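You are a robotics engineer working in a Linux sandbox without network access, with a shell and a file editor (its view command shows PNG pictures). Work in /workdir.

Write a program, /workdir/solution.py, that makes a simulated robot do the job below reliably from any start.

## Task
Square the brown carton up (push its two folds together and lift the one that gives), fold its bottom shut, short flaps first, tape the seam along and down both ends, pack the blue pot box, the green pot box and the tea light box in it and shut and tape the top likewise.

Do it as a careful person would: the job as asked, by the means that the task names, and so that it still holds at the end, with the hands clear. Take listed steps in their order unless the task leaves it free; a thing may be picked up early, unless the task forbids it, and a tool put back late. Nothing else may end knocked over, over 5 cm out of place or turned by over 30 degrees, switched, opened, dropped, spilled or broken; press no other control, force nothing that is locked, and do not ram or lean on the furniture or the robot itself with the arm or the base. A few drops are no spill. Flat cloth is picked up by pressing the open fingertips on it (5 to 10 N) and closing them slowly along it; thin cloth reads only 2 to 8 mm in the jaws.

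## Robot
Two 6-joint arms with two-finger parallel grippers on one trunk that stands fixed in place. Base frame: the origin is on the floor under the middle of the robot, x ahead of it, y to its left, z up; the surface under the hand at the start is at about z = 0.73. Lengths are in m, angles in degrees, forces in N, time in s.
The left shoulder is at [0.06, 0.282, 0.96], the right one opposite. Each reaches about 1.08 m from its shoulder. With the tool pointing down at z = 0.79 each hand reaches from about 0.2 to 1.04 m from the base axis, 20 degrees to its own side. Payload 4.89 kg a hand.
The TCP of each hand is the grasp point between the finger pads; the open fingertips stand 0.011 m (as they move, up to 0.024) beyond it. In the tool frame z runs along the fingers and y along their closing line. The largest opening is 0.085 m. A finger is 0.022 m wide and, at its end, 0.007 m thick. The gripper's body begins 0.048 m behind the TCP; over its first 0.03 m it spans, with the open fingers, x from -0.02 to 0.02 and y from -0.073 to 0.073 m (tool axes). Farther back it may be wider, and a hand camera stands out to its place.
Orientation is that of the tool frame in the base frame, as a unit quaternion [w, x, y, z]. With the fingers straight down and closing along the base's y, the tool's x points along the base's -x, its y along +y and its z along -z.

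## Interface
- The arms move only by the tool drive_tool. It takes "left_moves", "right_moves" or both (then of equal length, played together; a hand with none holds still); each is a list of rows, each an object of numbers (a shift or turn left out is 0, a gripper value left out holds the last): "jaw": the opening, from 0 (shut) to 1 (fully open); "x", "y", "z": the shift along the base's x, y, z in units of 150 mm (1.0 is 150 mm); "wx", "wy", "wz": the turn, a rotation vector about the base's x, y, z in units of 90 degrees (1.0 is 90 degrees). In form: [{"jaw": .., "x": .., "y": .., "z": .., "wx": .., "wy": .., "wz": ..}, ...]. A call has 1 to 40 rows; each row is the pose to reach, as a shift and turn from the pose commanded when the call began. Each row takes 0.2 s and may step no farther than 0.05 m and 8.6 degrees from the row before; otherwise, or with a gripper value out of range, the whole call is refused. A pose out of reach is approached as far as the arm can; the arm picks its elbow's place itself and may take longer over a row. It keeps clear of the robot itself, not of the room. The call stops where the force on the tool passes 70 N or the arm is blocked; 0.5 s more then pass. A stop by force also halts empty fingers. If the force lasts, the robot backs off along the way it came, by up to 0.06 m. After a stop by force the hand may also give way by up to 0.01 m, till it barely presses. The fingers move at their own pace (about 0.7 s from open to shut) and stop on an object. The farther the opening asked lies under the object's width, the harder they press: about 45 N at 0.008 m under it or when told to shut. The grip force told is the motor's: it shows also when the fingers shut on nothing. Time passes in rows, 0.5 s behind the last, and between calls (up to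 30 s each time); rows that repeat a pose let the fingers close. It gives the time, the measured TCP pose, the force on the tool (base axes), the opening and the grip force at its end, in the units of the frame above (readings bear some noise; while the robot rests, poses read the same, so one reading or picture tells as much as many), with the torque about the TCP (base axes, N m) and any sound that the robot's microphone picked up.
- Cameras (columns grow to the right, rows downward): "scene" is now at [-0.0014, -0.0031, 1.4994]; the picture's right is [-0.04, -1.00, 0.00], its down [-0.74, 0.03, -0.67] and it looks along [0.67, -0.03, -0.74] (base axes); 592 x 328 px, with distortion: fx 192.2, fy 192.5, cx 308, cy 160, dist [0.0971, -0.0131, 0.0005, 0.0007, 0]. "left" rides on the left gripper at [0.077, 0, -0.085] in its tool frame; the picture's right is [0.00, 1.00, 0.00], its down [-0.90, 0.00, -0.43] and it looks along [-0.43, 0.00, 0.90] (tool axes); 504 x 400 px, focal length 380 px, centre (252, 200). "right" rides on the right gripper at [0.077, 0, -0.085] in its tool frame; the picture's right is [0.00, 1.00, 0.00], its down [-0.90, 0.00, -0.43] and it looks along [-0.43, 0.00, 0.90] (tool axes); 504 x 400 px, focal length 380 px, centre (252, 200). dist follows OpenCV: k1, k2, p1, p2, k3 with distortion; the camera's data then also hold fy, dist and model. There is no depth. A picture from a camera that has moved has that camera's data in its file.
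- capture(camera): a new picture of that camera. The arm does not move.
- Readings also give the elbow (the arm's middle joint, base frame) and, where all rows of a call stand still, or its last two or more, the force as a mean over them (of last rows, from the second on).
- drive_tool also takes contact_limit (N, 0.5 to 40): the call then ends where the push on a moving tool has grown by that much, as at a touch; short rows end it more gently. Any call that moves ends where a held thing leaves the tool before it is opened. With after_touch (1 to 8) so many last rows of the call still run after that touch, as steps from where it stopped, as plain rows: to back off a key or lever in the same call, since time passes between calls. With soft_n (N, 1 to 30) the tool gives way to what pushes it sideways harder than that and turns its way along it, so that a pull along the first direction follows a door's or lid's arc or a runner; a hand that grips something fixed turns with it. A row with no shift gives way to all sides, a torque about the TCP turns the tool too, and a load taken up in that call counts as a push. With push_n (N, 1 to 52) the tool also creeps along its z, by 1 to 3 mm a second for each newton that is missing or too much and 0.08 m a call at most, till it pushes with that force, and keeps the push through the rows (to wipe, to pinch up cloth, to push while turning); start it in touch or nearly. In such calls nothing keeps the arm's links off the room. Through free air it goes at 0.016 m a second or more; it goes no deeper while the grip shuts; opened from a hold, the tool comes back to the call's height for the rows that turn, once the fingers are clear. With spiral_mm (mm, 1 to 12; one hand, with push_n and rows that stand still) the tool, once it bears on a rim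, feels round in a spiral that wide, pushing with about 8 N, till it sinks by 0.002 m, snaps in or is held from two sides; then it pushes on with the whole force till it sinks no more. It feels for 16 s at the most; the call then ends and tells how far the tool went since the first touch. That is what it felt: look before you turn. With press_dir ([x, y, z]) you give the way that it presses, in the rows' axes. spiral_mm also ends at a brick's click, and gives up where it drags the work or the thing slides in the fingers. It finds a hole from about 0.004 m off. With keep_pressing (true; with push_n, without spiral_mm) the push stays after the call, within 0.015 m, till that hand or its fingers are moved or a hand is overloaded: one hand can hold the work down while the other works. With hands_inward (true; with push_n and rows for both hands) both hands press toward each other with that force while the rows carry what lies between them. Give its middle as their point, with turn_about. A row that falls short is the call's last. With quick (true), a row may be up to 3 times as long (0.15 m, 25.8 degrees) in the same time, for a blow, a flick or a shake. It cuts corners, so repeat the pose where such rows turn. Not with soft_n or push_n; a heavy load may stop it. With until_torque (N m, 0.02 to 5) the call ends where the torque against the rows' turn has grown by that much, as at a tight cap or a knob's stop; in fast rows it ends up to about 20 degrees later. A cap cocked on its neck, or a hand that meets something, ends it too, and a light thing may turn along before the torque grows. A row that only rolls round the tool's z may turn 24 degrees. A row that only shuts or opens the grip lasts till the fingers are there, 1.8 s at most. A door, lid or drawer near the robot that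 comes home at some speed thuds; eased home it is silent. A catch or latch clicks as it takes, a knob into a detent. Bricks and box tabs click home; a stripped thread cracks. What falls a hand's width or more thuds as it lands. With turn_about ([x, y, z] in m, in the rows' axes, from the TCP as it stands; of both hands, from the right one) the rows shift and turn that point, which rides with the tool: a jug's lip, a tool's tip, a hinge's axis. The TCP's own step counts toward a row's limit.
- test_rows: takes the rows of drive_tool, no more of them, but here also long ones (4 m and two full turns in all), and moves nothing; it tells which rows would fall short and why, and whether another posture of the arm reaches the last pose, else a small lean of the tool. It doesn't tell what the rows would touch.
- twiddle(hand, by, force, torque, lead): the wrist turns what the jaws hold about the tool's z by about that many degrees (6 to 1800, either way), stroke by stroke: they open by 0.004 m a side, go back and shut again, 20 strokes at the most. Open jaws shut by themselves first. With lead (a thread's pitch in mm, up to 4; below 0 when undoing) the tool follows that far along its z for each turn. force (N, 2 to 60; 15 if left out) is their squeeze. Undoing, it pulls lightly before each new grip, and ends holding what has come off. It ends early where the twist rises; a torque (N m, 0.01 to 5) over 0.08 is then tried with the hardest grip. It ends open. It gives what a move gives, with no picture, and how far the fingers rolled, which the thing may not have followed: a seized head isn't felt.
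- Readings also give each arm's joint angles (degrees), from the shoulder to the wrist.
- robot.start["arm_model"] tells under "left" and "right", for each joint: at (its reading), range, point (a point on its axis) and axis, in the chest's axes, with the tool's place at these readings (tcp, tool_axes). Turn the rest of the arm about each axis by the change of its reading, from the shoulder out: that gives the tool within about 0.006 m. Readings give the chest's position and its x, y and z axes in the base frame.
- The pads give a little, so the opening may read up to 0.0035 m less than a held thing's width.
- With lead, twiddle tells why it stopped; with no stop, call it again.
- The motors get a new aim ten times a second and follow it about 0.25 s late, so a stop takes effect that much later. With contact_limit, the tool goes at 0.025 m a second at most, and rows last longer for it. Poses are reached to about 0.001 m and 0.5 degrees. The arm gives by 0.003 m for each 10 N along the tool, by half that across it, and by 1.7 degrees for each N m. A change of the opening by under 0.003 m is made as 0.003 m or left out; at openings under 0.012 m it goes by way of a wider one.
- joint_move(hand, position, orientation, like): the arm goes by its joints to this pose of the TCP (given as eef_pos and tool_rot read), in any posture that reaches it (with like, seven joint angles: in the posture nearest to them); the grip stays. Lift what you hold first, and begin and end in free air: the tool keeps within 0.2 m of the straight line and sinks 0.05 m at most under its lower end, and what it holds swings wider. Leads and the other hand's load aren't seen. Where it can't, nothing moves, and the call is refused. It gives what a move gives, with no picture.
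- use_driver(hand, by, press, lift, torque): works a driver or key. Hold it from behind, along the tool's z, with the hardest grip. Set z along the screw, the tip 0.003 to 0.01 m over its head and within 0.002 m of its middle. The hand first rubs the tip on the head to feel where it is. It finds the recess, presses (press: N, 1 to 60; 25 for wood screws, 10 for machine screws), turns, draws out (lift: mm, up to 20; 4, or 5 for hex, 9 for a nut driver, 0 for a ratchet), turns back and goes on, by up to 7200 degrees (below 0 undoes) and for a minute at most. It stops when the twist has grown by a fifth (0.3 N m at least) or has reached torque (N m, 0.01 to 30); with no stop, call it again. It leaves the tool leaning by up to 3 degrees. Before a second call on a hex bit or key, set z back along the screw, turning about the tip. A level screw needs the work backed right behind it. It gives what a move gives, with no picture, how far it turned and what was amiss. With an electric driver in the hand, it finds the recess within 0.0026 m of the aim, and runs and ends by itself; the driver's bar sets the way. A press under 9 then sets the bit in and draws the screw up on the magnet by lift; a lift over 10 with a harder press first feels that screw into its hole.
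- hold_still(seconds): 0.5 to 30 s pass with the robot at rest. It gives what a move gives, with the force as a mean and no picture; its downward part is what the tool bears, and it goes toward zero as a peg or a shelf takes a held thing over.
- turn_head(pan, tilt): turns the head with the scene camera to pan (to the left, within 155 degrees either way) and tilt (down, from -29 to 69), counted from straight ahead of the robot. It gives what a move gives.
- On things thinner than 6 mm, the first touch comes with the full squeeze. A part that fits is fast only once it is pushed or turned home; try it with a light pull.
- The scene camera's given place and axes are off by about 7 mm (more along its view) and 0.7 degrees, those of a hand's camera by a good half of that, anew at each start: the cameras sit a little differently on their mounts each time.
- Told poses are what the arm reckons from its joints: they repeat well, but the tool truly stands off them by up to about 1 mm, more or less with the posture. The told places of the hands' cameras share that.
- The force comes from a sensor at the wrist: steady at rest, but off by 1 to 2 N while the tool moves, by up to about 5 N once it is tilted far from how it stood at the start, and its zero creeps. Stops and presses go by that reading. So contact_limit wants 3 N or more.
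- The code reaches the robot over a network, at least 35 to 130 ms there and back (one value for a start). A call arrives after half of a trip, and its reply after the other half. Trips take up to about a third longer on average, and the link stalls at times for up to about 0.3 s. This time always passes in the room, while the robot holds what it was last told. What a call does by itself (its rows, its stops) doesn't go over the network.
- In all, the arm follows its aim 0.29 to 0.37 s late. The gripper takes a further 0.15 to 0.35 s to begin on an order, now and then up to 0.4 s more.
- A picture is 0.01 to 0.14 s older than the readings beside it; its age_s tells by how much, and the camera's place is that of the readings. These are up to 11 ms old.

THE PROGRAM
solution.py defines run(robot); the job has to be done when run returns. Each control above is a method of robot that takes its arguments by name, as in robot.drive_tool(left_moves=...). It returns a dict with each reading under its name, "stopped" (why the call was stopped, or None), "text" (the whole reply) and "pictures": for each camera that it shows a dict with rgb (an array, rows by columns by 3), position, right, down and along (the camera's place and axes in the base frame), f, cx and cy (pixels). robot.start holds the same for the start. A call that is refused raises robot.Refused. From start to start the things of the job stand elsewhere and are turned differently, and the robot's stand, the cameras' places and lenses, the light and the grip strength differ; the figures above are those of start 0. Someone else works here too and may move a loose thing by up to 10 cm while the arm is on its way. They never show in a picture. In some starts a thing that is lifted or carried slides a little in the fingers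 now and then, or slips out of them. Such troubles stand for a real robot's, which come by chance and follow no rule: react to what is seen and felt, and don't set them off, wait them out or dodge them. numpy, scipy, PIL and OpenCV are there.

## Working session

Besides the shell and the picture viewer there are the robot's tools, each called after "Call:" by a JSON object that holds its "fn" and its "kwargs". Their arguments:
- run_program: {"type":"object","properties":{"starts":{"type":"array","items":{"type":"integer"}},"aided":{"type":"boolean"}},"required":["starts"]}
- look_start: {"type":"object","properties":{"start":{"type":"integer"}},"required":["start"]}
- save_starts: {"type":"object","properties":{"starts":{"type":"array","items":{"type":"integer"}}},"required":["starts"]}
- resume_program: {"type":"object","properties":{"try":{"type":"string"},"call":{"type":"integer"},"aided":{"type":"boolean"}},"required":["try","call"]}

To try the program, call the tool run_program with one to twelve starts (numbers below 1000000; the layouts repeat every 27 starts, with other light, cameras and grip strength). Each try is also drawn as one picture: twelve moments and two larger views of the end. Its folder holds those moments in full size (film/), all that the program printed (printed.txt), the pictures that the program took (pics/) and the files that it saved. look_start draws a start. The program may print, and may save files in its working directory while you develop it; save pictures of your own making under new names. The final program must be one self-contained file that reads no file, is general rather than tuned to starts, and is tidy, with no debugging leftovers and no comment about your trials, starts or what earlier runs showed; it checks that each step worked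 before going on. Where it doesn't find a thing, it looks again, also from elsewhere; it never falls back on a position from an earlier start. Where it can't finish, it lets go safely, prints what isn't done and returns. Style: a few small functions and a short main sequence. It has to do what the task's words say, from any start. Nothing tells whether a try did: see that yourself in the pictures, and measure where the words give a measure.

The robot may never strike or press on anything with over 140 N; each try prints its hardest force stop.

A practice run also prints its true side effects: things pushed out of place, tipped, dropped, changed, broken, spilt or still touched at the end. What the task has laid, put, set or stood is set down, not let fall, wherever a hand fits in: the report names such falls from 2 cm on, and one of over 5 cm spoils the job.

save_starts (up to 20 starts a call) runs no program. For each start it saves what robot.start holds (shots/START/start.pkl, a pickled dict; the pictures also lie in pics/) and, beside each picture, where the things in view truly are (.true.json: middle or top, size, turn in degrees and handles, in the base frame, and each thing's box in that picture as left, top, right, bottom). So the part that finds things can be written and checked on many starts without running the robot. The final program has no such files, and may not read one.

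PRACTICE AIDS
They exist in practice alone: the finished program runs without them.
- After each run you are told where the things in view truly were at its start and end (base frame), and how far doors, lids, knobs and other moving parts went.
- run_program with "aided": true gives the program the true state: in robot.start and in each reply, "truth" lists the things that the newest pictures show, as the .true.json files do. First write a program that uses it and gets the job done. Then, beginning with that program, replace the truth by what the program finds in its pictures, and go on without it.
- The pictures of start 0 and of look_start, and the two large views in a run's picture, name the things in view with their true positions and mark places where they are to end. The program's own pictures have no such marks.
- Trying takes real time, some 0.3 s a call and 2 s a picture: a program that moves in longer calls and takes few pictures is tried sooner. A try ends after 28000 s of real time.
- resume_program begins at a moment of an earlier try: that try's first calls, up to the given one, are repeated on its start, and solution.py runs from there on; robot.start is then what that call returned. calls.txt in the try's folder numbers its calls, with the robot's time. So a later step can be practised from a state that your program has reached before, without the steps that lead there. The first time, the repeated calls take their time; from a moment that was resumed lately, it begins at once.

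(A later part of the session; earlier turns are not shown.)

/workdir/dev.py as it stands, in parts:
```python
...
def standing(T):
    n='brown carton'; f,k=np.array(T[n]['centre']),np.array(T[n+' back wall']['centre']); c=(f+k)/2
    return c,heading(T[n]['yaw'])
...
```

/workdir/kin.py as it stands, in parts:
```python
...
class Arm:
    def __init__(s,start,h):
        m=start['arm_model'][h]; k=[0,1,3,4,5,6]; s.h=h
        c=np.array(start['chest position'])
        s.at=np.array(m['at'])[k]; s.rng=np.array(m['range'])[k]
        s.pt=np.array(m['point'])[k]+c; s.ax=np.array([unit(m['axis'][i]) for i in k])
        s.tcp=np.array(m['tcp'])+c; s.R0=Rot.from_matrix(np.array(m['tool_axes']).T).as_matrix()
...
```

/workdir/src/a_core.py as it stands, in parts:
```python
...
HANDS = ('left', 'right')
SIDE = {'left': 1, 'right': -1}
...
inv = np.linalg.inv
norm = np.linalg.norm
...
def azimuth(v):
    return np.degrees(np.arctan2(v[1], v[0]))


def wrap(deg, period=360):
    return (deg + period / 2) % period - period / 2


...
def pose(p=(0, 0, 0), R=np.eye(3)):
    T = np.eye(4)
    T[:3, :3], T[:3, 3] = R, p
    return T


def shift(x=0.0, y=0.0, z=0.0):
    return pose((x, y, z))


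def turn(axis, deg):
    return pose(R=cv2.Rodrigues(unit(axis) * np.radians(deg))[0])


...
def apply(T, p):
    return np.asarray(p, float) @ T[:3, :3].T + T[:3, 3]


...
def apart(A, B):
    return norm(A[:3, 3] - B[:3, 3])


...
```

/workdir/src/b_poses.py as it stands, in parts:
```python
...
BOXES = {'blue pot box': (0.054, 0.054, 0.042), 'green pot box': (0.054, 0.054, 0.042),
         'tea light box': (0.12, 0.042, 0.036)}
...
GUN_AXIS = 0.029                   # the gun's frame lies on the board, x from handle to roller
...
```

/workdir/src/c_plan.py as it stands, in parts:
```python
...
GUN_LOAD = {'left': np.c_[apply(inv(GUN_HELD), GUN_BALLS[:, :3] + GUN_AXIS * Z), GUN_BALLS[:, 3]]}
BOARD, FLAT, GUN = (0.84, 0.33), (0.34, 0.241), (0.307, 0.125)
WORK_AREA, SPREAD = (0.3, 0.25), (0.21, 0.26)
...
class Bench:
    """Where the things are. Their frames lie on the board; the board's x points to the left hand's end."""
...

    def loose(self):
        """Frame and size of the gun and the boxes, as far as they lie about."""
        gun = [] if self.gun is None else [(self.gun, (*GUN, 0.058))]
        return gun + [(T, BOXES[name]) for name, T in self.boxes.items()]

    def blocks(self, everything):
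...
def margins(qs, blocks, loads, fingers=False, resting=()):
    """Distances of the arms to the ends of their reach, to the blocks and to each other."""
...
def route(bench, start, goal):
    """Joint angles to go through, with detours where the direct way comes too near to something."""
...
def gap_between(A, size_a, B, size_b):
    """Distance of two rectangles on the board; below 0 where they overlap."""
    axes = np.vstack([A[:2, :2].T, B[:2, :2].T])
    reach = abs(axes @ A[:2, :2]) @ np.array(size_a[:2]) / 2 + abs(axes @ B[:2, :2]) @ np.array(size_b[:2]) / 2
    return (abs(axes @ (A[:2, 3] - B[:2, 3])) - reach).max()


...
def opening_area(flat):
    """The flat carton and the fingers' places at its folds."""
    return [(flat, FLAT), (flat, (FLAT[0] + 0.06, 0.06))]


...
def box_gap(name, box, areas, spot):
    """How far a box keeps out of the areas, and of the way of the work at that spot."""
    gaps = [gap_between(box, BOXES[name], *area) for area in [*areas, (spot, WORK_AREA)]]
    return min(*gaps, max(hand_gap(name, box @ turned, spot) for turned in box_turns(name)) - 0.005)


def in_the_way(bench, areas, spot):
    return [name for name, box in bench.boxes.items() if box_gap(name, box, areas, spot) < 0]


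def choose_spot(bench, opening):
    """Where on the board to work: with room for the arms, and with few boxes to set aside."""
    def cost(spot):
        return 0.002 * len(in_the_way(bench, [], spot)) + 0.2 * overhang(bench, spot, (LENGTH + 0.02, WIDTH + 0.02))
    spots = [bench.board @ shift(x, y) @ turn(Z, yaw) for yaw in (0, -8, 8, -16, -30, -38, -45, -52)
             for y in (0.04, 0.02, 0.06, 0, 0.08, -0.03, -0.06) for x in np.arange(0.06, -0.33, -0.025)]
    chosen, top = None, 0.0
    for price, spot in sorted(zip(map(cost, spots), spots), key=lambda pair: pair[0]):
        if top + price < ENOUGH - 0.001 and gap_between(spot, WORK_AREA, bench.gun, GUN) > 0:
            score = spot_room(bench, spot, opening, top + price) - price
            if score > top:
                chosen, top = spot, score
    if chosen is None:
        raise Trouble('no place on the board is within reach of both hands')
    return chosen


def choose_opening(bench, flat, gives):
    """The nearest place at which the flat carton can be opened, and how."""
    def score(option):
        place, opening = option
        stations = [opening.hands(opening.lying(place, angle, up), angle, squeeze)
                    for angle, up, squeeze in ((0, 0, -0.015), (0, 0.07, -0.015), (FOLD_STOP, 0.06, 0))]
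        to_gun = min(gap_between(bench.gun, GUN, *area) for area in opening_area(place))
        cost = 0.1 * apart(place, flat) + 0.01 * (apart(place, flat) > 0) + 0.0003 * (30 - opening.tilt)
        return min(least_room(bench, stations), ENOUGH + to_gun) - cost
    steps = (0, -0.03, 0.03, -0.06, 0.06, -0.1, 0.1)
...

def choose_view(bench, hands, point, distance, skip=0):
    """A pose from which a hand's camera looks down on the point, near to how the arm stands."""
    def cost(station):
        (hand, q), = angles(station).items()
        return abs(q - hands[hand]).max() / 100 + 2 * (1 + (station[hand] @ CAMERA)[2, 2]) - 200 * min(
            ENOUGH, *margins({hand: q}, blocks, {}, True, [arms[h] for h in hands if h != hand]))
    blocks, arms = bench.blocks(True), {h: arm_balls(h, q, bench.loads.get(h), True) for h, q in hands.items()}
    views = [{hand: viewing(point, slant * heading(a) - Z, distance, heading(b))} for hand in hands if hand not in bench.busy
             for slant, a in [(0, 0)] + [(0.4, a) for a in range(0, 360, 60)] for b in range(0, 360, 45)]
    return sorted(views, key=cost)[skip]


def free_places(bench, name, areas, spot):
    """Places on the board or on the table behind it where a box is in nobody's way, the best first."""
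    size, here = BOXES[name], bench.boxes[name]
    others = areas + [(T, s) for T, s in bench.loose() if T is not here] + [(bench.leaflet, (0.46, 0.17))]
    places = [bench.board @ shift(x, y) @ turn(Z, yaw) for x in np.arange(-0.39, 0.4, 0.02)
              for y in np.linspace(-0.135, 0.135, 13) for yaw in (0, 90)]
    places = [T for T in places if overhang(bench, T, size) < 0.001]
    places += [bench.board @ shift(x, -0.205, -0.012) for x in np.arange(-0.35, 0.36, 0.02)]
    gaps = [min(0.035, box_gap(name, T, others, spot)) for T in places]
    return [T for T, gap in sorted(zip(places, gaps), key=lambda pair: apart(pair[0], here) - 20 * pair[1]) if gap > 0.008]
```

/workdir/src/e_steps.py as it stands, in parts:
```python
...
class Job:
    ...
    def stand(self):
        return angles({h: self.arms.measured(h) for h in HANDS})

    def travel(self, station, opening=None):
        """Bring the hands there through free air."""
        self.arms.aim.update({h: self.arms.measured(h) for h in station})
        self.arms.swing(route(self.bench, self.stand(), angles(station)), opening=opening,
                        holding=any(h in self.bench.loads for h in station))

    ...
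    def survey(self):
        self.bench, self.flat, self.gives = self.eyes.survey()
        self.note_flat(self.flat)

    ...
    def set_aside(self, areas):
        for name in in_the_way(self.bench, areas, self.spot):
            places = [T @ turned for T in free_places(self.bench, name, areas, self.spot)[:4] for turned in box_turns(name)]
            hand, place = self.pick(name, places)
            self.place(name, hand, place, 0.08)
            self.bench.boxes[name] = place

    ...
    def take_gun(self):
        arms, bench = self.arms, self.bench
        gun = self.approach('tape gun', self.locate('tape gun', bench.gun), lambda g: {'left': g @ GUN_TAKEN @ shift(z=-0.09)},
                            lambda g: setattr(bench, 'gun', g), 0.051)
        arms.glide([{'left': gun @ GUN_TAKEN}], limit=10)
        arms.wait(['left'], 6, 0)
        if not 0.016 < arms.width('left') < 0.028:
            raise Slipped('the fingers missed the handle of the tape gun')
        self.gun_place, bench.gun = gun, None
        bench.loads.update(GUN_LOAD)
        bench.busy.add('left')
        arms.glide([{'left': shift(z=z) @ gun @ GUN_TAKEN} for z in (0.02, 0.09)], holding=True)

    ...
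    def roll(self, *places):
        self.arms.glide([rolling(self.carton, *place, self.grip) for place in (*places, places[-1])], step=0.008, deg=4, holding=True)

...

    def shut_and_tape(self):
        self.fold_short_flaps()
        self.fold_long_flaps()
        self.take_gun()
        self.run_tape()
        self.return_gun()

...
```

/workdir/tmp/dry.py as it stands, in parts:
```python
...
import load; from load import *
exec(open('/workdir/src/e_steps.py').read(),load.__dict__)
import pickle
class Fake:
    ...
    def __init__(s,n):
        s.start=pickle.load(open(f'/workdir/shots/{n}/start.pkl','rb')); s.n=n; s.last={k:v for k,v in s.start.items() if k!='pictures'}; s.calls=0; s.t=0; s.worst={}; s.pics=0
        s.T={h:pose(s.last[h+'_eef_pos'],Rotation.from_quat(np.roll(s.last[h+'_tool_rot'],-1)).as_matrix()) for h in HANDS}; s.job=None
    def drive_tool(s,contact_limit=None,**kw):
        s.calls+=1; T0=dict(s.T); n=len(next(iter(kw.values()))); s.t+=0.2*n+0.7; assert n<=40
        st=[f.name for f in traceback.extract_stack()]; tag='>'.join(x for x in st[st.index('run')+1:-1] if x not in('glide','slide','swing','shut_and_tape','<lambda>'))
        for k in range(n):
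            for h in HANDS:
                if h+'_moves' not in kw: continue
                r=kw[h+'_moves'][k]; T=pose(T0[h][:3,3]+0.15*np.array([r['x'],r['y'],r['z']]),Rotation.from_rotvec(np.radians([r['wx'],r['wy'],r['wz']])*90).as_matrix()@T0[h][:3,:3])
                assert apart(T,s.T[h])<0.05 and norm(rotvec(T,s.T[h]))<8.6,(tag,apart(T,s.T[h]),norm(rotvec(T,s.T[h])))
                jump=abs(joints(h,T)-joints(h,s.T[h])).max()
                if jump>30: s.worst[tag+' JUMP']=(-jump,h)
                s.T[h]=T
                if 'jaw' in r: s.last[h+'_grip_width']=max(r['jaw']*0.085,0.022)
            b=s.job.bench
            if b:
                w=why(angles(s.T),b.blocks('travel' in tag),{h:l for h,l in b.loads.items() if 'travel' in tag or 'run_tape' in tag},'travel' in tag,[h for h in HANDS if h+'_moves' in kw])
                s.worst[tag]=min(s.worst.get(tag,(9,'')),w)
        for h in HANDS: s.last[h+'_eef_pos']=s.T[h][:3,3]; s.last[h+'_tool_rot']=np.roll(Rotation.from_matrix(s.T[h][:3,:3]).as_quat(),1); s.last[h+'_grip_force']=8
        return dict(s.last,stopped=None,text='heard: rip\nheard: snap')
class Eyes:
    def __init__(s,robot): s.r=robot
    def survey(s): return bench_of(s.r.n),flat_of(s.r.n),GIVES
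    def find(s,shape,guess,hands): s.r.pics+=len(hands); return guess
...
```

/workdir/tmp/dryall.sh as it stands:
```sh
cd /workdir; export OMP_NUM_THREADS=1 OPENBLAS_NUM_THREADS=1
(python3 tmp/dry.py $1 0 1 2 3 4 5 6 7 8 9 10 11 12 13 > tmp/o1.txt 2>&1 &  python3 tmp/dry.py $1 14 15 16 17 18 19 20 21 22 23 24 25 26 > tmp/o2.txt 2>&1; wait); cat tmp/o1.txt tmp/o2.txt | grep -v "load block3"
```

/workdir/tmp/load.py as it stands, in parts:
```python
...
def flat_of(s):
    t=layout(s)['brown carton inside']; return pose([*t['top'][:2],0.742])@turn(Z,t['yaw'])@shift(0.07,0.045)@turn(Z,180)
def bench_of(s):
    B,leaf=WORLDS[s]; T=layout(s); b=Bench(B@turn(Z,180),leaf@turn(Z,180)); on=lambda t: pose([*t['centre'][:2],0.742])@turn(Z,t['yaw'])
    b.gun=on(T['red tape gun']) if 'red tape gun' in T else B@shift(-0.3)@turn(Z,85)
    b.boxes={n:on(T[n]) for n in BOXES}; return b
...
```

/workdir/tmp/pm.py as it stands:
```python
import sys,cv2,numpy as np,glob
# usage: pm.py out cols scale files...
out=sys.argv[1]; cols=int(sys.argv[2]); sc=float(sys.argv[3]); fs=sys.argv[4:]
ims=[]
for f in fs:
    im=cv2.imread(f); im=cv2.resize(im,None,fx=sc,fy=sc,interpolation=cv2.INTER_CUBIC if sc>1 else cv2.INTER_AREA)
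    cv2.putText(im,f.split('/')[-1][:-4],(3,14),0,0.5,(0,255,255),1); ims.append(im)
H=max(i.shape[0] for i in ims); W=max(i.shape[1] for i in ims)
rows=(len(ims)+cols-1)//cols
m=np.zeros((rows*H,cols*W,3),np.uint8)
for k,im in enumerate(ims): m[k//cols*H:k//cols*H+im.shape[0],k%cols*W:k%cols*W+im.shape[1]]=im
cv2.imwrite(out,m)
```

```bash
cd /workdir; python3 - <<'EOF'
s=open('src/c_plan.py').read()
s=s.replace("    gaps = [min(0.035, box_gap(name, T, others, spot)) for T in places]\n","    places = [T for T in places if norm(T[:2, 3]) < 0.88]\n    gaps = [min(0.035, box_gap(name, T, others, spot)) for T in places]\n")
s=s.replace("def choose_view(bench, hands, point, distance, skip=0):","def choose_view(bench, hands, point, distance, skip=0, among=HANDS):").replace("for hand in hands if hand not in bench.busy","for hand in among if hand not in bench.busy")
open('src/c_plan.py','w').write(s)
s=open('src/e_steps.py').read()
s=s.replace("self.spot)[:4]","self.spot)[:6]")
s=s.replace("""        self.bench, self.flat, self.gives = self.eyes.survey()
""","""        self.bench = self.eyes.glance()
        for hand in HANDS:
            middle = apply(self.bench.board, (0.2 * SIDE[hand], -0.04, 0))
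            self.travel(choose_view(self.bench, self.stand(), middle, 0.55, among=[hand]), 0.085)
        self.bench, self.flat, self.gives = self.eyes.survey()
""")
open('src/e_steps.py','w').write(s)
s=open('tmp/dry.py').read()
s=s.replace("    def survey(s):","    def glance(s): b=bench_of(s.r.n); return Bench(b.board,b.board@shift(0,-0.3,0.121))\n    def survey(s):")
open('tmp/dry.py','w').write(s)
EOF
cat > src/d_truth.py <<'EOF'


# ---------------------------------------------------------------- DEV: eyes from the truth
class TruthEyes:
    def __init__(self, robot):
        self.robot, self.known = robot, {}
        self.take(robot.start)

    def take(self, reply):
        t = reply.get('truth') or []
        now = {x['name']: x for x in (t['things'] if isinstance(t, dict) else t)}
        self.known.update(now)
        return now

    def snap(self, cameras):
        now = {}
        for c in cameras:
            now.update(self.take(self.robot.capture(camera=c)))
        return now

    def bench(self):
        K = self.known
        on = lambda t, z=0.742, more=0: pose([*t['centre'][:2], z]) @ turn(Z, t['yaw'] + more)
        if 'packing board' in K:
            board = on(K['packing board'], more=180)
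        else:
            board = on(K['red tape gun']) @ turn(Z, 95) @ shift(-0.3)
        leaf = on(K['carton leaflet'], 0.863, 180) if 'carton leaflet' in K else board @ shift(0, -0.3, 0.121)
        return Bench(board, leaf)

    def glance(self):
        b = self.bench()
        return Bench(b.board, b.board @ shift(0, -0.3, 0.121))

    def survey(self):
        self.snap(['left', 'right', 'scene'])
        b, K = self.bench(), self.known
        b.gun = true_frame('tape gun', K, None)
        b.boxes = {n: true_frame(n, K, None) for n in BOXES}
        return b, true_frame('flat carton', K, None), 1

    def find(self, shape, guess, hands):
        now = self.snap(hands)
        found = true_frame(shape, now, guess)
        if found is None:
            now.update(self.snap(['scene']))
            found = true_frame(shape, now, guess)
        print('  find', shape, 'off', None if found is None else off(guess, found))
        return guess if found is None else found

    def held(self, shape, hand, grip):
        now = self.snap([hand])
        tool = tool_of(self.robot.last, hand)
        if shape in BOXES and shape in now:
            t = now[shape]
            print('  held', shape, t, 'expected centre', apply(tool @ inv(grip), (0, 0, BOXES[shape][2] / 2)).round(4))
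        elif 'red tape gun' in now:
            print('  held', now['red tape gun'], 'expected centre', apply(tool @ inv(grip), (0, 0, GUN_AXIS)).round(4),
                  'handle', apply(tool @ inv(grip), (-0.093, -0.018, GUN_AXIS)).round(4))
        return grip


Eyes = TruthEyes
EOF
cat > src/z_dev.py <<'EOF'


# ---------------------------------------------------------------- DEV: logging
import pickle, traceback, sys
np.set_printoptions(precision=3, suppress=True, linewidth=220)


def off(A, B):
    D = inv(A) @ B
    return '[%.1f %.1f %.1f mm %.1f deg]' % (*(D[:3, 3] * 1000), azimuth(D[:3, 0]))


def tool_of(r, hand):
    return pose(r[hand + '_eef_pos'], Rotation.from_quat(np.roll(r[hand + '_tool_rot'], -1)).as_matrix())


def nearest_yaw(T, guess, period):
    if guess is None:
        return T
    d = azimuth(T[:3, 0]) - azimuth(guess[:3, 0])
    return T @ turn(Z, wrap(d, period) - d)


def true_frame(shape, K, guess):
    if shape in BOXES:
        t = K.get(shape)
        return t and nearest_yaw(pose(np.array(t['centre']) - [0, 0, BOXES[shape][2] / 2]) @ turn(Z, t['yaw']), guess, 180 if 'tea' in shape else 90)
    if shape == 'tape gun':
        t = K.get('red tape gun')
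        return t and pose([*t['centre'][:2], t['centre'][2] - GUN_AXIS]) @ turn(Z, t['yaw'])
    if shape == 'flat carton':
        t = K.get('brown carton inside')
        return t and pose([*t['top'][:2], 0.742]) @ turn(Z, t['yaw']) @ shift(0.07, 0.045) @ turn(Z, 180)
    c = lambda n: np.array(K[n]['centre']) if n in K else None
    f, b, l, r = (c('brown carton' + n) for n in ('', ' back wall', ' left wall', ' right wall'))
    pairs = [(p, q) for p, q in ((f, b), (l, r)) if p is not None and q is not None]
    if not pairs:
        return None
    mid = np.mean([p + q for p, q in pairs], axis=0) / 2
    g = azimuth(guess[:3, 0])
    yaws = [wrap(azimuth(p - q) + (90 if p is f else 0) - g, 180) for p, q in pairs]
    return pose([*mid[:2], guess[2, 3]]) @ turn(Z, g + np.mean(yaws))


def carton_state(K):
    return ' '.join('%s=%s' % (''.join(w[0] for w in n.split()[2:]), t['now']) for n, t in sorted(K.items()) if 'carton' in n and 'now' in t)


class Logged:
    def __init__(self, robot):
        self.r, self.start, self.Refused, self.n, self.last, self.shots = robot, robot.start, robot.Refused, 0, robot.start, []

    def __getattr__(self, name):
        def call(**kw):
            st = [f.name for f in traceback.extract_stack()]
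            tag = '>'.join(x for x in st[st.index('run') + 2:-1] if x not in ('glide', 'slide', 'swing', 'shut_and_tape', '<lambda>', 'snap', 'call'))
            out = getattr(self.r, name)(**kw)
            self.n += 1
            if name == 'capture':
                t = out.get('truth') or []
                K = {x['name']: x for x in (t['things'] if isinstance(t, dict) else t)}
                print('%3d %s %s  %s' % (self.n, tag, kw['camera'], carton_state(K)))
                fr, ctx = sys._getframe(), {}
                while fr:
                    if fr.f_code.co_name in ('find', 'held'):
                        ctx = {k: fr.f_locals.get(k) for k in ('shape', 'guess', 'grip')}
                    fr = fr.f_back
                self.shots.append(dict(ctx, n=self.n, tag=tag, camera=kw['camera'], pic=out['pictures'][kw['camera']], truth=K,
                                       reading={k: v for k, v in self.last.items() if k not in ('pictures', 'truth', 'arm_model')}))
                return out
            self.last = out
            hands = [h for h in HANDS if h + '_moves' in kw] or HANDS
            heard = [l for l in out['text'].splitlines() if 'heard' in l]
            print('%3d t%.0f %s x%d %s %s %s' % (self.n, out['time_s'], tag, len(kw.get(hands[0] + '_moves', [])), ' '.join(
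                '%s p%s F%s w%.4f g%.0f' % (h[0].upper(), np.array(out[h + '_eef_pos']), np.round(out[h + '_force'], 1), out[h + '_grip_width'], out[h + '_grip_force'])
                for h in hands), 'STOP ' + out['stopped'] if out['stopped'] else '', ' '.join(heard)))
            return out
        return call


plain_run = run


def run(robot):
    logged = Logged(robot)
    try:
        plain_run(logged)
    except Exception:
        print(traceback.format_exc())
        for c in ('scene', 'left', 'right'):
            logged.capture(camera=c)
    pickle.dump(logged.shots, open('shots.pkl', 'wb'))
EOF
cat > build.sh <<'EOF'
# build.sh truth | dev | final
cd /workdir/src
case $1 in
truth) cat a_core.py b_poses.py c_plan.py d_truth.py e_steps.py z_dev.py;;
dev) cat a_core.py b_poses.py c_plan.py d_vision.py e_steps.py z_dev.py;;
final) cat a_core.py b_poses.py c_plan.py d_vision.py e_steps.py;;
esac > ../solution.py
python3 -m py_compile ../solution.py && wc -l ../solution.py
EOF
bash build.sh truth; python3 tmp/dry.py 12 4 1; cat tmp/log.sh
```

```text
1089 ../solution.py
start 12 calls 303 pics 38 sim 641 s cpu 9 
      pack_boxes>pack>place>travel (0.002, 'right load block3')
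start 4 calls 269 pics 34 sim 578 s cpu 7 
      pack_boxes>pack>place>travel (0.002, 'right load block3')
start 1 calls 303 pics 38 sim 648 s cpu 11 
      pack_boxes>pack>place>travel (0.002, 'left load block3')
#!/bin/bash
d=$(ls -d /workdir/runs/* | tail -n 1); echo $d
sed -E 's/[a-z]+[BT]=-?0 //g' $d/printed.txt | cut -c1-${1:-220}
```

Call:
{"fn": "run_program", "kwargs": {"starts": [4], "aided": true}}

```text
start 4: the program ran to its end; ended at 15 s after 15 calls; force stops 0; side effects: pk lights is still touched; picture: runs/033_start4/film.png
truly, at the start (base frame, m): brown carton middle [0.624, 0.172, 0.744], turned -131.0 degrees; blue pot box middle [0.505, -0.244, 0.763], turned -149.0 degrees; brown carton inside top [0.59, 0.202, 0.815], turned -131.0 degrees; green pot box middle [0.302, 0.008, 0.763], turned 87.0 degrees; tea light box middle [0.371, -0.048, 0.76], turned 59.0 degrees; brown carton right top flap middle [0.575, -0.01, 0.746], turned to -0.0 degrees (shut 90.0, open 0.0); brown carton back top flap middle [0.597, 0.01, 0.753], turned to 0.0 degrees (shut 90.0, open 0.0); brown carton left bottom flap middle [0.581, 0.249, 0.75], turned to 0.0 degrees (shut 90.0, open 0.0); brown carton right wall middle [0.512, 0.044, 0.746], turned to 2.0 degrees (shut 90.0, open 0.0); brown carton front bottom flap middle [0.559, 0.229, 0.744], turned to 0.0 degrees (shut 90.0, open 0.0); brown carton back wall middle [0.532, 0.067, 0.753], turned to 178.0 degrees (shut 90.0, open 0.0); brown carton left wall middle [0.644, 0.195, 0.75], turned to 2.0 degrees (shut 90.0, open 0.0); red tape gun middle [0.843, 0.333, 0.771], turned -50.0 degrees; carton leaflet middle [0.842, -0.158, 0.863], turned -138.0 degrees; brown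 carton left top flap middle [0.706, 0.141, 0.75], turned to 0.0 degrees (shut 90.0, open 0.0); brown carton back bottom flap middle [0.467, 0.123, 0.753], turned to 0.0 degrees (shut 90.0, open 0.0)
truly, at the end (base frame, m): brown carton middle [0.624, 0.172, 0.744], turned -131.0 degrees; blue pot box middle [0.505, -0.244, 0.763], turned -149.0 degrees; brown carton inside top [0.59, 0.202, 0.815], turned -131.0 degrees; green pot box middle [0.302, 0.008, 0.763], turned 87.0 degrees; tea light box middle [0.372, -0.048, 0.76], turned 60.0 degrees; brown carton left wall middle [0.644, 0.195, 0.75], turned to 2.0 degrees (shut 90.0, open 0.0); brown carton right wall middle [0.512, 0.044, 0.746], turned to 2.0 degrees (shut 90.0, open 0.0); brown carton left bottom flap middle [0.581, 0.249, 0.75], turned to 0.0 degrees (shut 90.0, open 0.0); brown carton back wall middle [0.532, 0.067, 0.753], turned to 178.0 degrees (shut 90.0, open 0.0); brown carton left top flap middle [0.706, 0.141, 0.75], turned to 0.0 degrees (shut 90.0, open 0.0); brown carton right top flap middle [0.575, -0.01, 0.746], turned to -0.0 degrees (shut 90.0, open 0.0); brown carton back bottom flap middle [0.467, 0.123, 0.753], turned to 0.0 degrees (shut 90.0, open 0.0); brown carton front bottom flap middle [0.559, 0.229, 0.744], turned to 0.0 degrees (shut 90.0, open 0.0); brown carton front top flap middle [0.689, 0.116, 0.744], turned to 0.0 degrees (shut 90.0, open 0.0); brown carton back top flap middle [0.597, 0.01, 0.753], turned to 0.0 degrees (shut 90.0, open 0.0); packing board middle [0.631, 0.116, 0.736], turned -135.0 degrees
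truly, parts that move: brown carton right top flap turns from 90 (shut) to 0 (open) degrees: -0 at the start, -0 to -0 on the way, -0 at the end; brown carton back top flap turns from 90 (shut) to 0 (open) degrees: 0 at the start, 0 to 0 on the way, 0 at the end; brown carton left bottom flap turns from 90 (shut) to 0 (open) degrees: 0 at the start, 0 to 0 on the way, 0 at the end; brown carton right wall turns from 90 (shut) to 0 (open) degrees: 2 at the start, 2 to 2 on the way, 2 at the end; brown carton front bottom flap turns from 90 (shut) to 0 (open) degrees: 0 at the start, 0 to 0 on the way, 0 at the end; brown carton back wall turns from 90 (shut) to 0 (open) degrees: 178 at the start, 178 to 178 on the way, 178 at the end; brown carton left wall turns from 90 (shut) to 0 (open) degrees: 2 at the start, 2 to 2 on the way, 2 at the end; brown carton left top flap turns from 90 (shut) to 0 (open) degrees: 0 at the start, 0 to 0 on the way, 0 at the end
  1 t2 survey>travel x8 L p[0.658 0.21  1.159] F[-1.   0.7 -0.8] w0.0852 g0  
  2 t5 survey>travel x8 R p[ 0.385 -0.049  1.163] F[0.4 0.  0.3] w0.0852 g0  
  3 survey>survey left  bw=178.0 fbf=0.0 ftf=0.0 lbf=0.0 ltf=0.0 lw=2.0 rw=2.0
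  4 survey>survey right  bw=178.0 fbf=0.0 ftf=0.0 lbf=0.0 ltf=0.0 lw=2.0 rbf=-0.0 rw=2.0
  5 survey>survey scene  bw=178.0 fbf=0.0 ftf=0.0 lbf=0.0 ltf=0.0 lw=2.0 rbf=-0.0 rw=2.0
  6 t7 make_room>locate>travel x7 L p[0.601 0.096 0.952] F[-0.6  1.1 -0.6] w0.0852 g0  
  7 make_room>locate>find left  bbf=0.0 btf=0.0 bw=178.0 fbf=0.0 ftf=0.0 lbf=0.0 ltf=0.0 lw=2.0 rbf=-0.0 rtf=-0.0 rw=2.0
  find flat carton off [0.0 0.0 0.0 mm -0.0 deg]
  8 t12 square_up>approach>travel x14 L p[0.695 0.273 0.84 ] F[ 0.5 -0.8  0.4] w0.0000 g14 R p[ 0.442 -0.018  0.84 ] F[ 0.5 -1.   1.2] w0.0000 g17  
  9 square_up>approach>find left  bbf=0.0 btf=0.0 bw=178.0 fbf=0.0 ftf=0.0 lbf=0.0 ltf=0.0 lw=2.0 rbf=-0.0 rtf=-0.0 rw=2.0
 10 square_up>approach>find right  bbf=0.0 btf=0.0 bw=178.0 fbf=0.0 ftf=0.0 lbf=0.0 ltf=0.0 lw=2.0 rbf=-0.0 rtf=-0.0 rw=2.0
  find flat carton off [0.0 0.0 0.0 mm -0.0 deg]
 11 t13 square_up x3 L p[0.696 0.273 0.794] F[ 0.4 -1.   0.3] w0.0000 g14 R p[ 0.442 -0.018  0.795] F[-0.4 -0.8  1. ] w0.0000 g18  
 12 t15 square_up x2 L p[0.695 0.273 0.77 ] F[ 0.6 -0.5  0.2] w0.0000 g14 R p[ 0.442 -0.017  0.774] F[ 0.5 -0.9  2.1] w0.0000 g17 STOP stopped in row 2 (right hand): the force on the tool changed by as much as was asked; the commanded pose now lies on the row's line, as far along as the tool got 
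Traceback (most recent call last):
  File "solution.py", line 1084, in run
    plain_run(logged)
    ~~~~~~~~~^^^^^^^^
  File "solution.py", line 996, in run
    step()
    ~~~~^^
  File "solution.py", line 818, in square_up
    arms.glide([hands(lying(flat, 0), 0, -0.012)], limit=8)
    ~~~~~~~~~~^^^^^^^^^^^^^^^^^^^^^^^^^^^^^^^^^^^^^^^^^^^^^
  File "solution.py", line 199, in glide
    raise Trouble(stop)
<run_path>.Trouble: stopped in row 2 (right hand): the force on the tool changed by as much as was asked; the commanded pose now lies on the row's line, as far along as the tool got

 13  scene  bbf=0.0 btf=0.0 bw=178.0 fbf=0.0 ftf=0.0 lbf=0.0 ltf=0.0 lw=2.0 rbf=-0.0 rtf=-0.0 rw=2.0
 14  left  bbf=0.0 btf=0.0 bw=178.0 fbf=0.0 ftf=0.0 lbf=0.0 ltf=0.0 lw=2.0 rbf=-0.0 rtf=-0.0 rw=2.0
 15  right  bbf=0.0 btf=0.0 bw=178.0 fbf=0.0 ftf=0.0 lbf=0.0 ltf=0.0 lw=2.0 rtf=-0.0 rw=2.0
```

View /workdir/runs/033_start4/film.png

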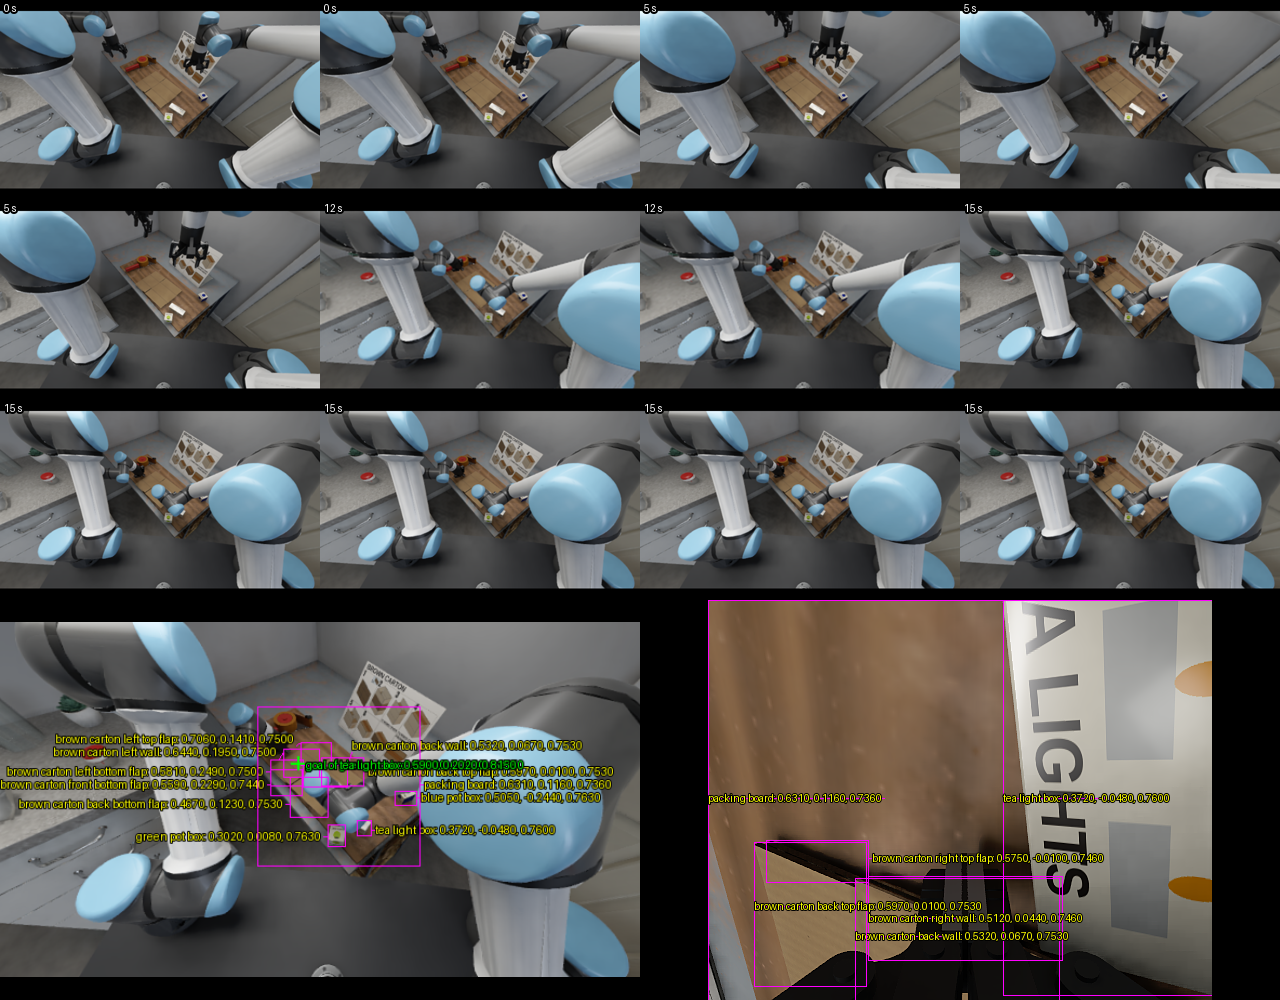

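```bash
cd /workdir; ls runs/033_start4 runs/033_start4/pics; python3 tmp/pm.py tmp/m.png 3 1 runs/033_start4/pics/*.png
```

```text
runs/033_start4:
calls.txt
film
film.png
pics
printed.txt
shots.pkl
solution.py

runs/033_start4/pics:
000_left.json
000_left.png
000_right.json
000_right.png
000_scene.json
000_scene.png
003_left.json
003_left.png
004_right.json
004_right.png
005_scene.json
005_scene.png
007_left.json
007_left.png
010_left.json
010_left.png
011_right.json
011_right.png
014_scene.json
014_scene.png
015_left.json
015_left.png
016_right.json
016_right.png
```

View /workdir/tmp/m.png

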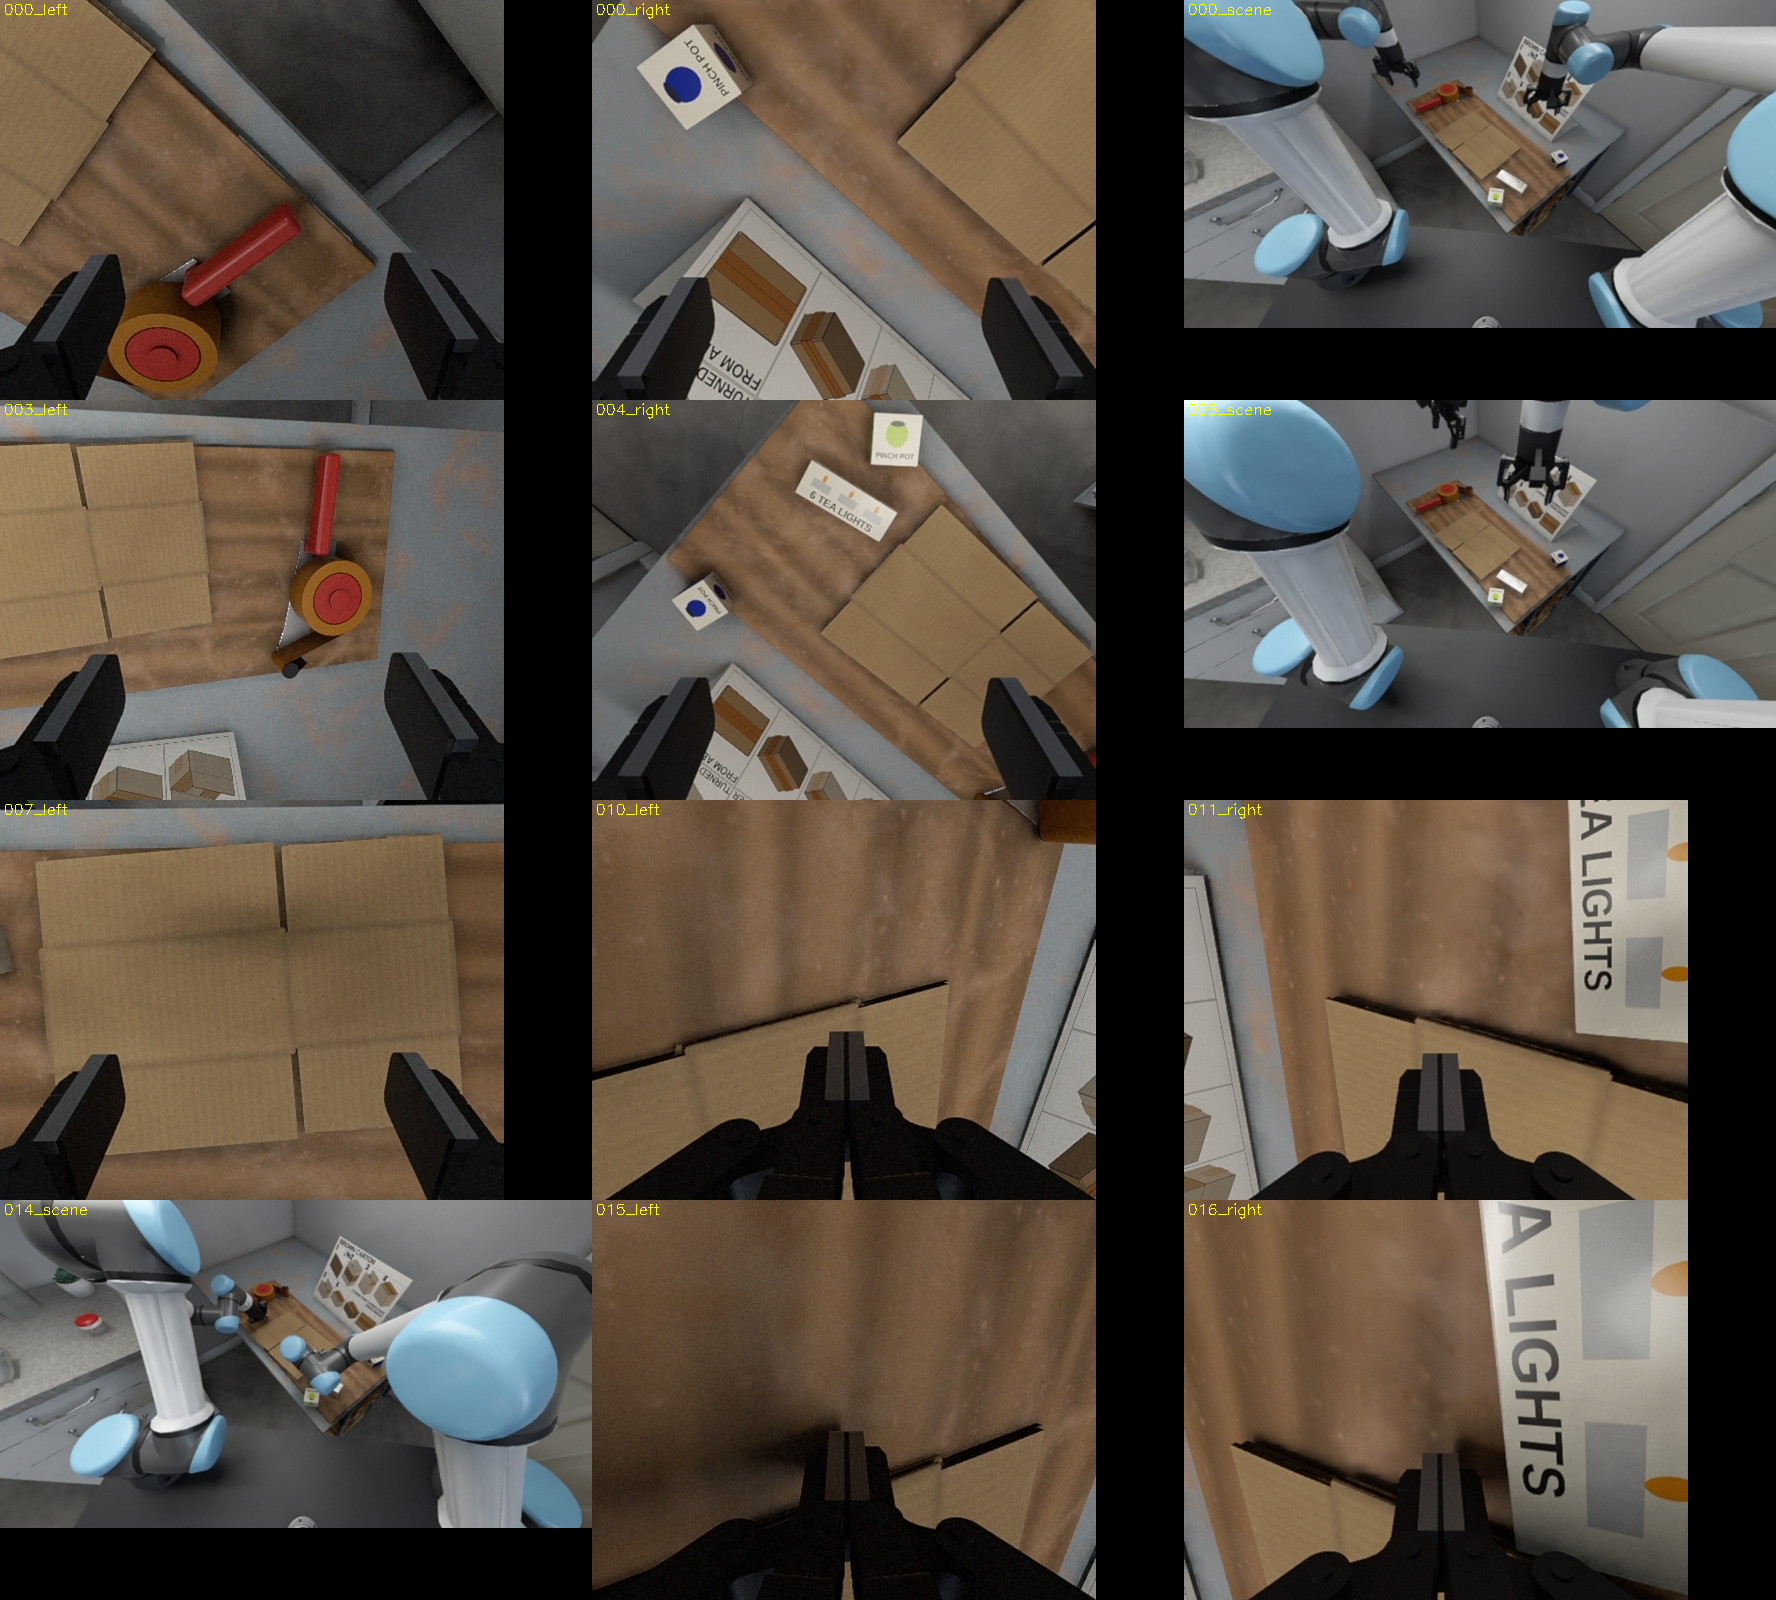

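```bash
cd /workdir; python3 - <<'EOF'
s=open('src/c_plan.py').read()
s=s.replace("BOARD, FLAT, GUN = (0.84, 0.33), (0.34, 0.241), (0.307, 0.125)","BOARD, FLAT = (0.84, 0.33), (0.34, 0.241)")
s=s.replace('''    def loose(self):
        """Frame and size of the gun and the boxes, as far as they lie about."""
        gun = [] if self.gun is None else [(self.gun, (*GUN, 0.058))]
        return gun + [(T, BOXES[name]) for name, T in self.boxes.items()]
''','''    def gun_parts(self):
        parts = [(-0.09, -0.018, (0.13, 0.024, 0.046)), (0.034, 0.01, (0.11, 0.11, 0.058)), (0.09, -0.035, (0.128, 0.056, 0.058))]
        return [] if self.gun is None else [(self.gun @ shift(x, y), size) for x, y, size in parts]

    def from_gun(self, areas):
        return min(gap_between(*part, *area) for part in self.gun_parts() for area in areas)

    def loose(self):
        """Frame and size of the gun's parts and the boxes, as far as they lie about."""
        return self.gun_parts() + [(T, BOXES[name]) for name, T in self.boxes.items()]
''')
s=s.replace('''    """The flat carton and the fingers' places at its folds."""
    return [(flat, FLAT), (flat, (FLAT[0] + 0.06, 0.06))]''','''    """The flat carton, and the room for the leaning hands at its folds."""
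    return [(flat, FLAT), (flat @ shift(y=0.04), (FLAT[0] + 0.11, 0.13))]''')
s=s.replace("gap_between(spot, WORK_AREA, bench.gun, GUN) > 0","bench.from_gun([(spot, WORK_AREA)]) > 0.01")
s=s.replace("""        to_gun = min(gap_between(bench.gun, GUN, *area) for area in opening_area(place))
""","").replace("ENOUGH + to_gun)","ENOUGH + bench.from_gun(opening_area(place)[1:]))")
open('src/c_plan.py','w').write(s)
EOF
cat > tmp/t8.py <<'EOF'
import sys; sys.path.insert(0,'/workdir/tmp')
from load import *
for s in range(27):
    b=bench_of(s); flat=flat_of(s); pl,op=choose_opening(b,flat,1)
    print(s,'drag %.2f'%apart(pl,flat),op.tilt,'to gun %.3f'%b.from_gun(opening_area(flat)[1:]),[n[:4] for n in in_the_way(b,opening_area(flat),shift(5))])
EOF
python3 tmp/t8.py; bash build.sh truth
```

```text
0 drag 0.03 30 to gun -0.029 ['blue']
1 drag 0.00 20 to gun 0.072 ['blue']
2 drag 0.00 30 to gun 0.014 []
3 drag 0.00 30 to gun -0.011 []
4 drag 0.00 30 to gun 0.051 ['tea ']
5 drag 0.00 30 to gun -0.007 []
6 drag 0.00 30 to gun 0.010 ['blue']
7 drag 0.00 30 to gun 0.023 []
8 drag 0.00 30 to gun 0.011 []
9 drag 0.00 30 to gun 0.010 ['tea ']
10 drag 0.00 30 to gun 0.010 []
11 drag 0.00 30 to gun 0.072 ['blue', 'tea ']
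12 drag 0.00 30 to gun 0.010 []
13 drag 0.00 30 to gun 0.014 []
14 drag 0.00 30 to gun 0.056 []
15 drag 0.00 30 to gun 0.011 []
16 drag 0.00 30 to gun 0.010 ['tea ']
17 drag 0.00 30 to gun 0.050 ['tea ']
18 drag 0.00 30 to gun 0.010 []
19 drag 0.00 30 to gun 0.021 ['tea ']
20 drag 0.00 30 to gun 0.014 ['tea ']
21 drag 0.00 30 to gun 0.012 ['blue', 'gree']
22 drag 0.00 30 to gun 0.011 ['tea ']
23 drag 0.00 30 to gun 0.012 ['gree']
24 drag 0.00 30 to gun 0.013 []
25 drag 0.00 20 to gun 0.144 []
26 drag 0.00 30 to gun 0.011 ['gree']
1094 ../solution.py
```

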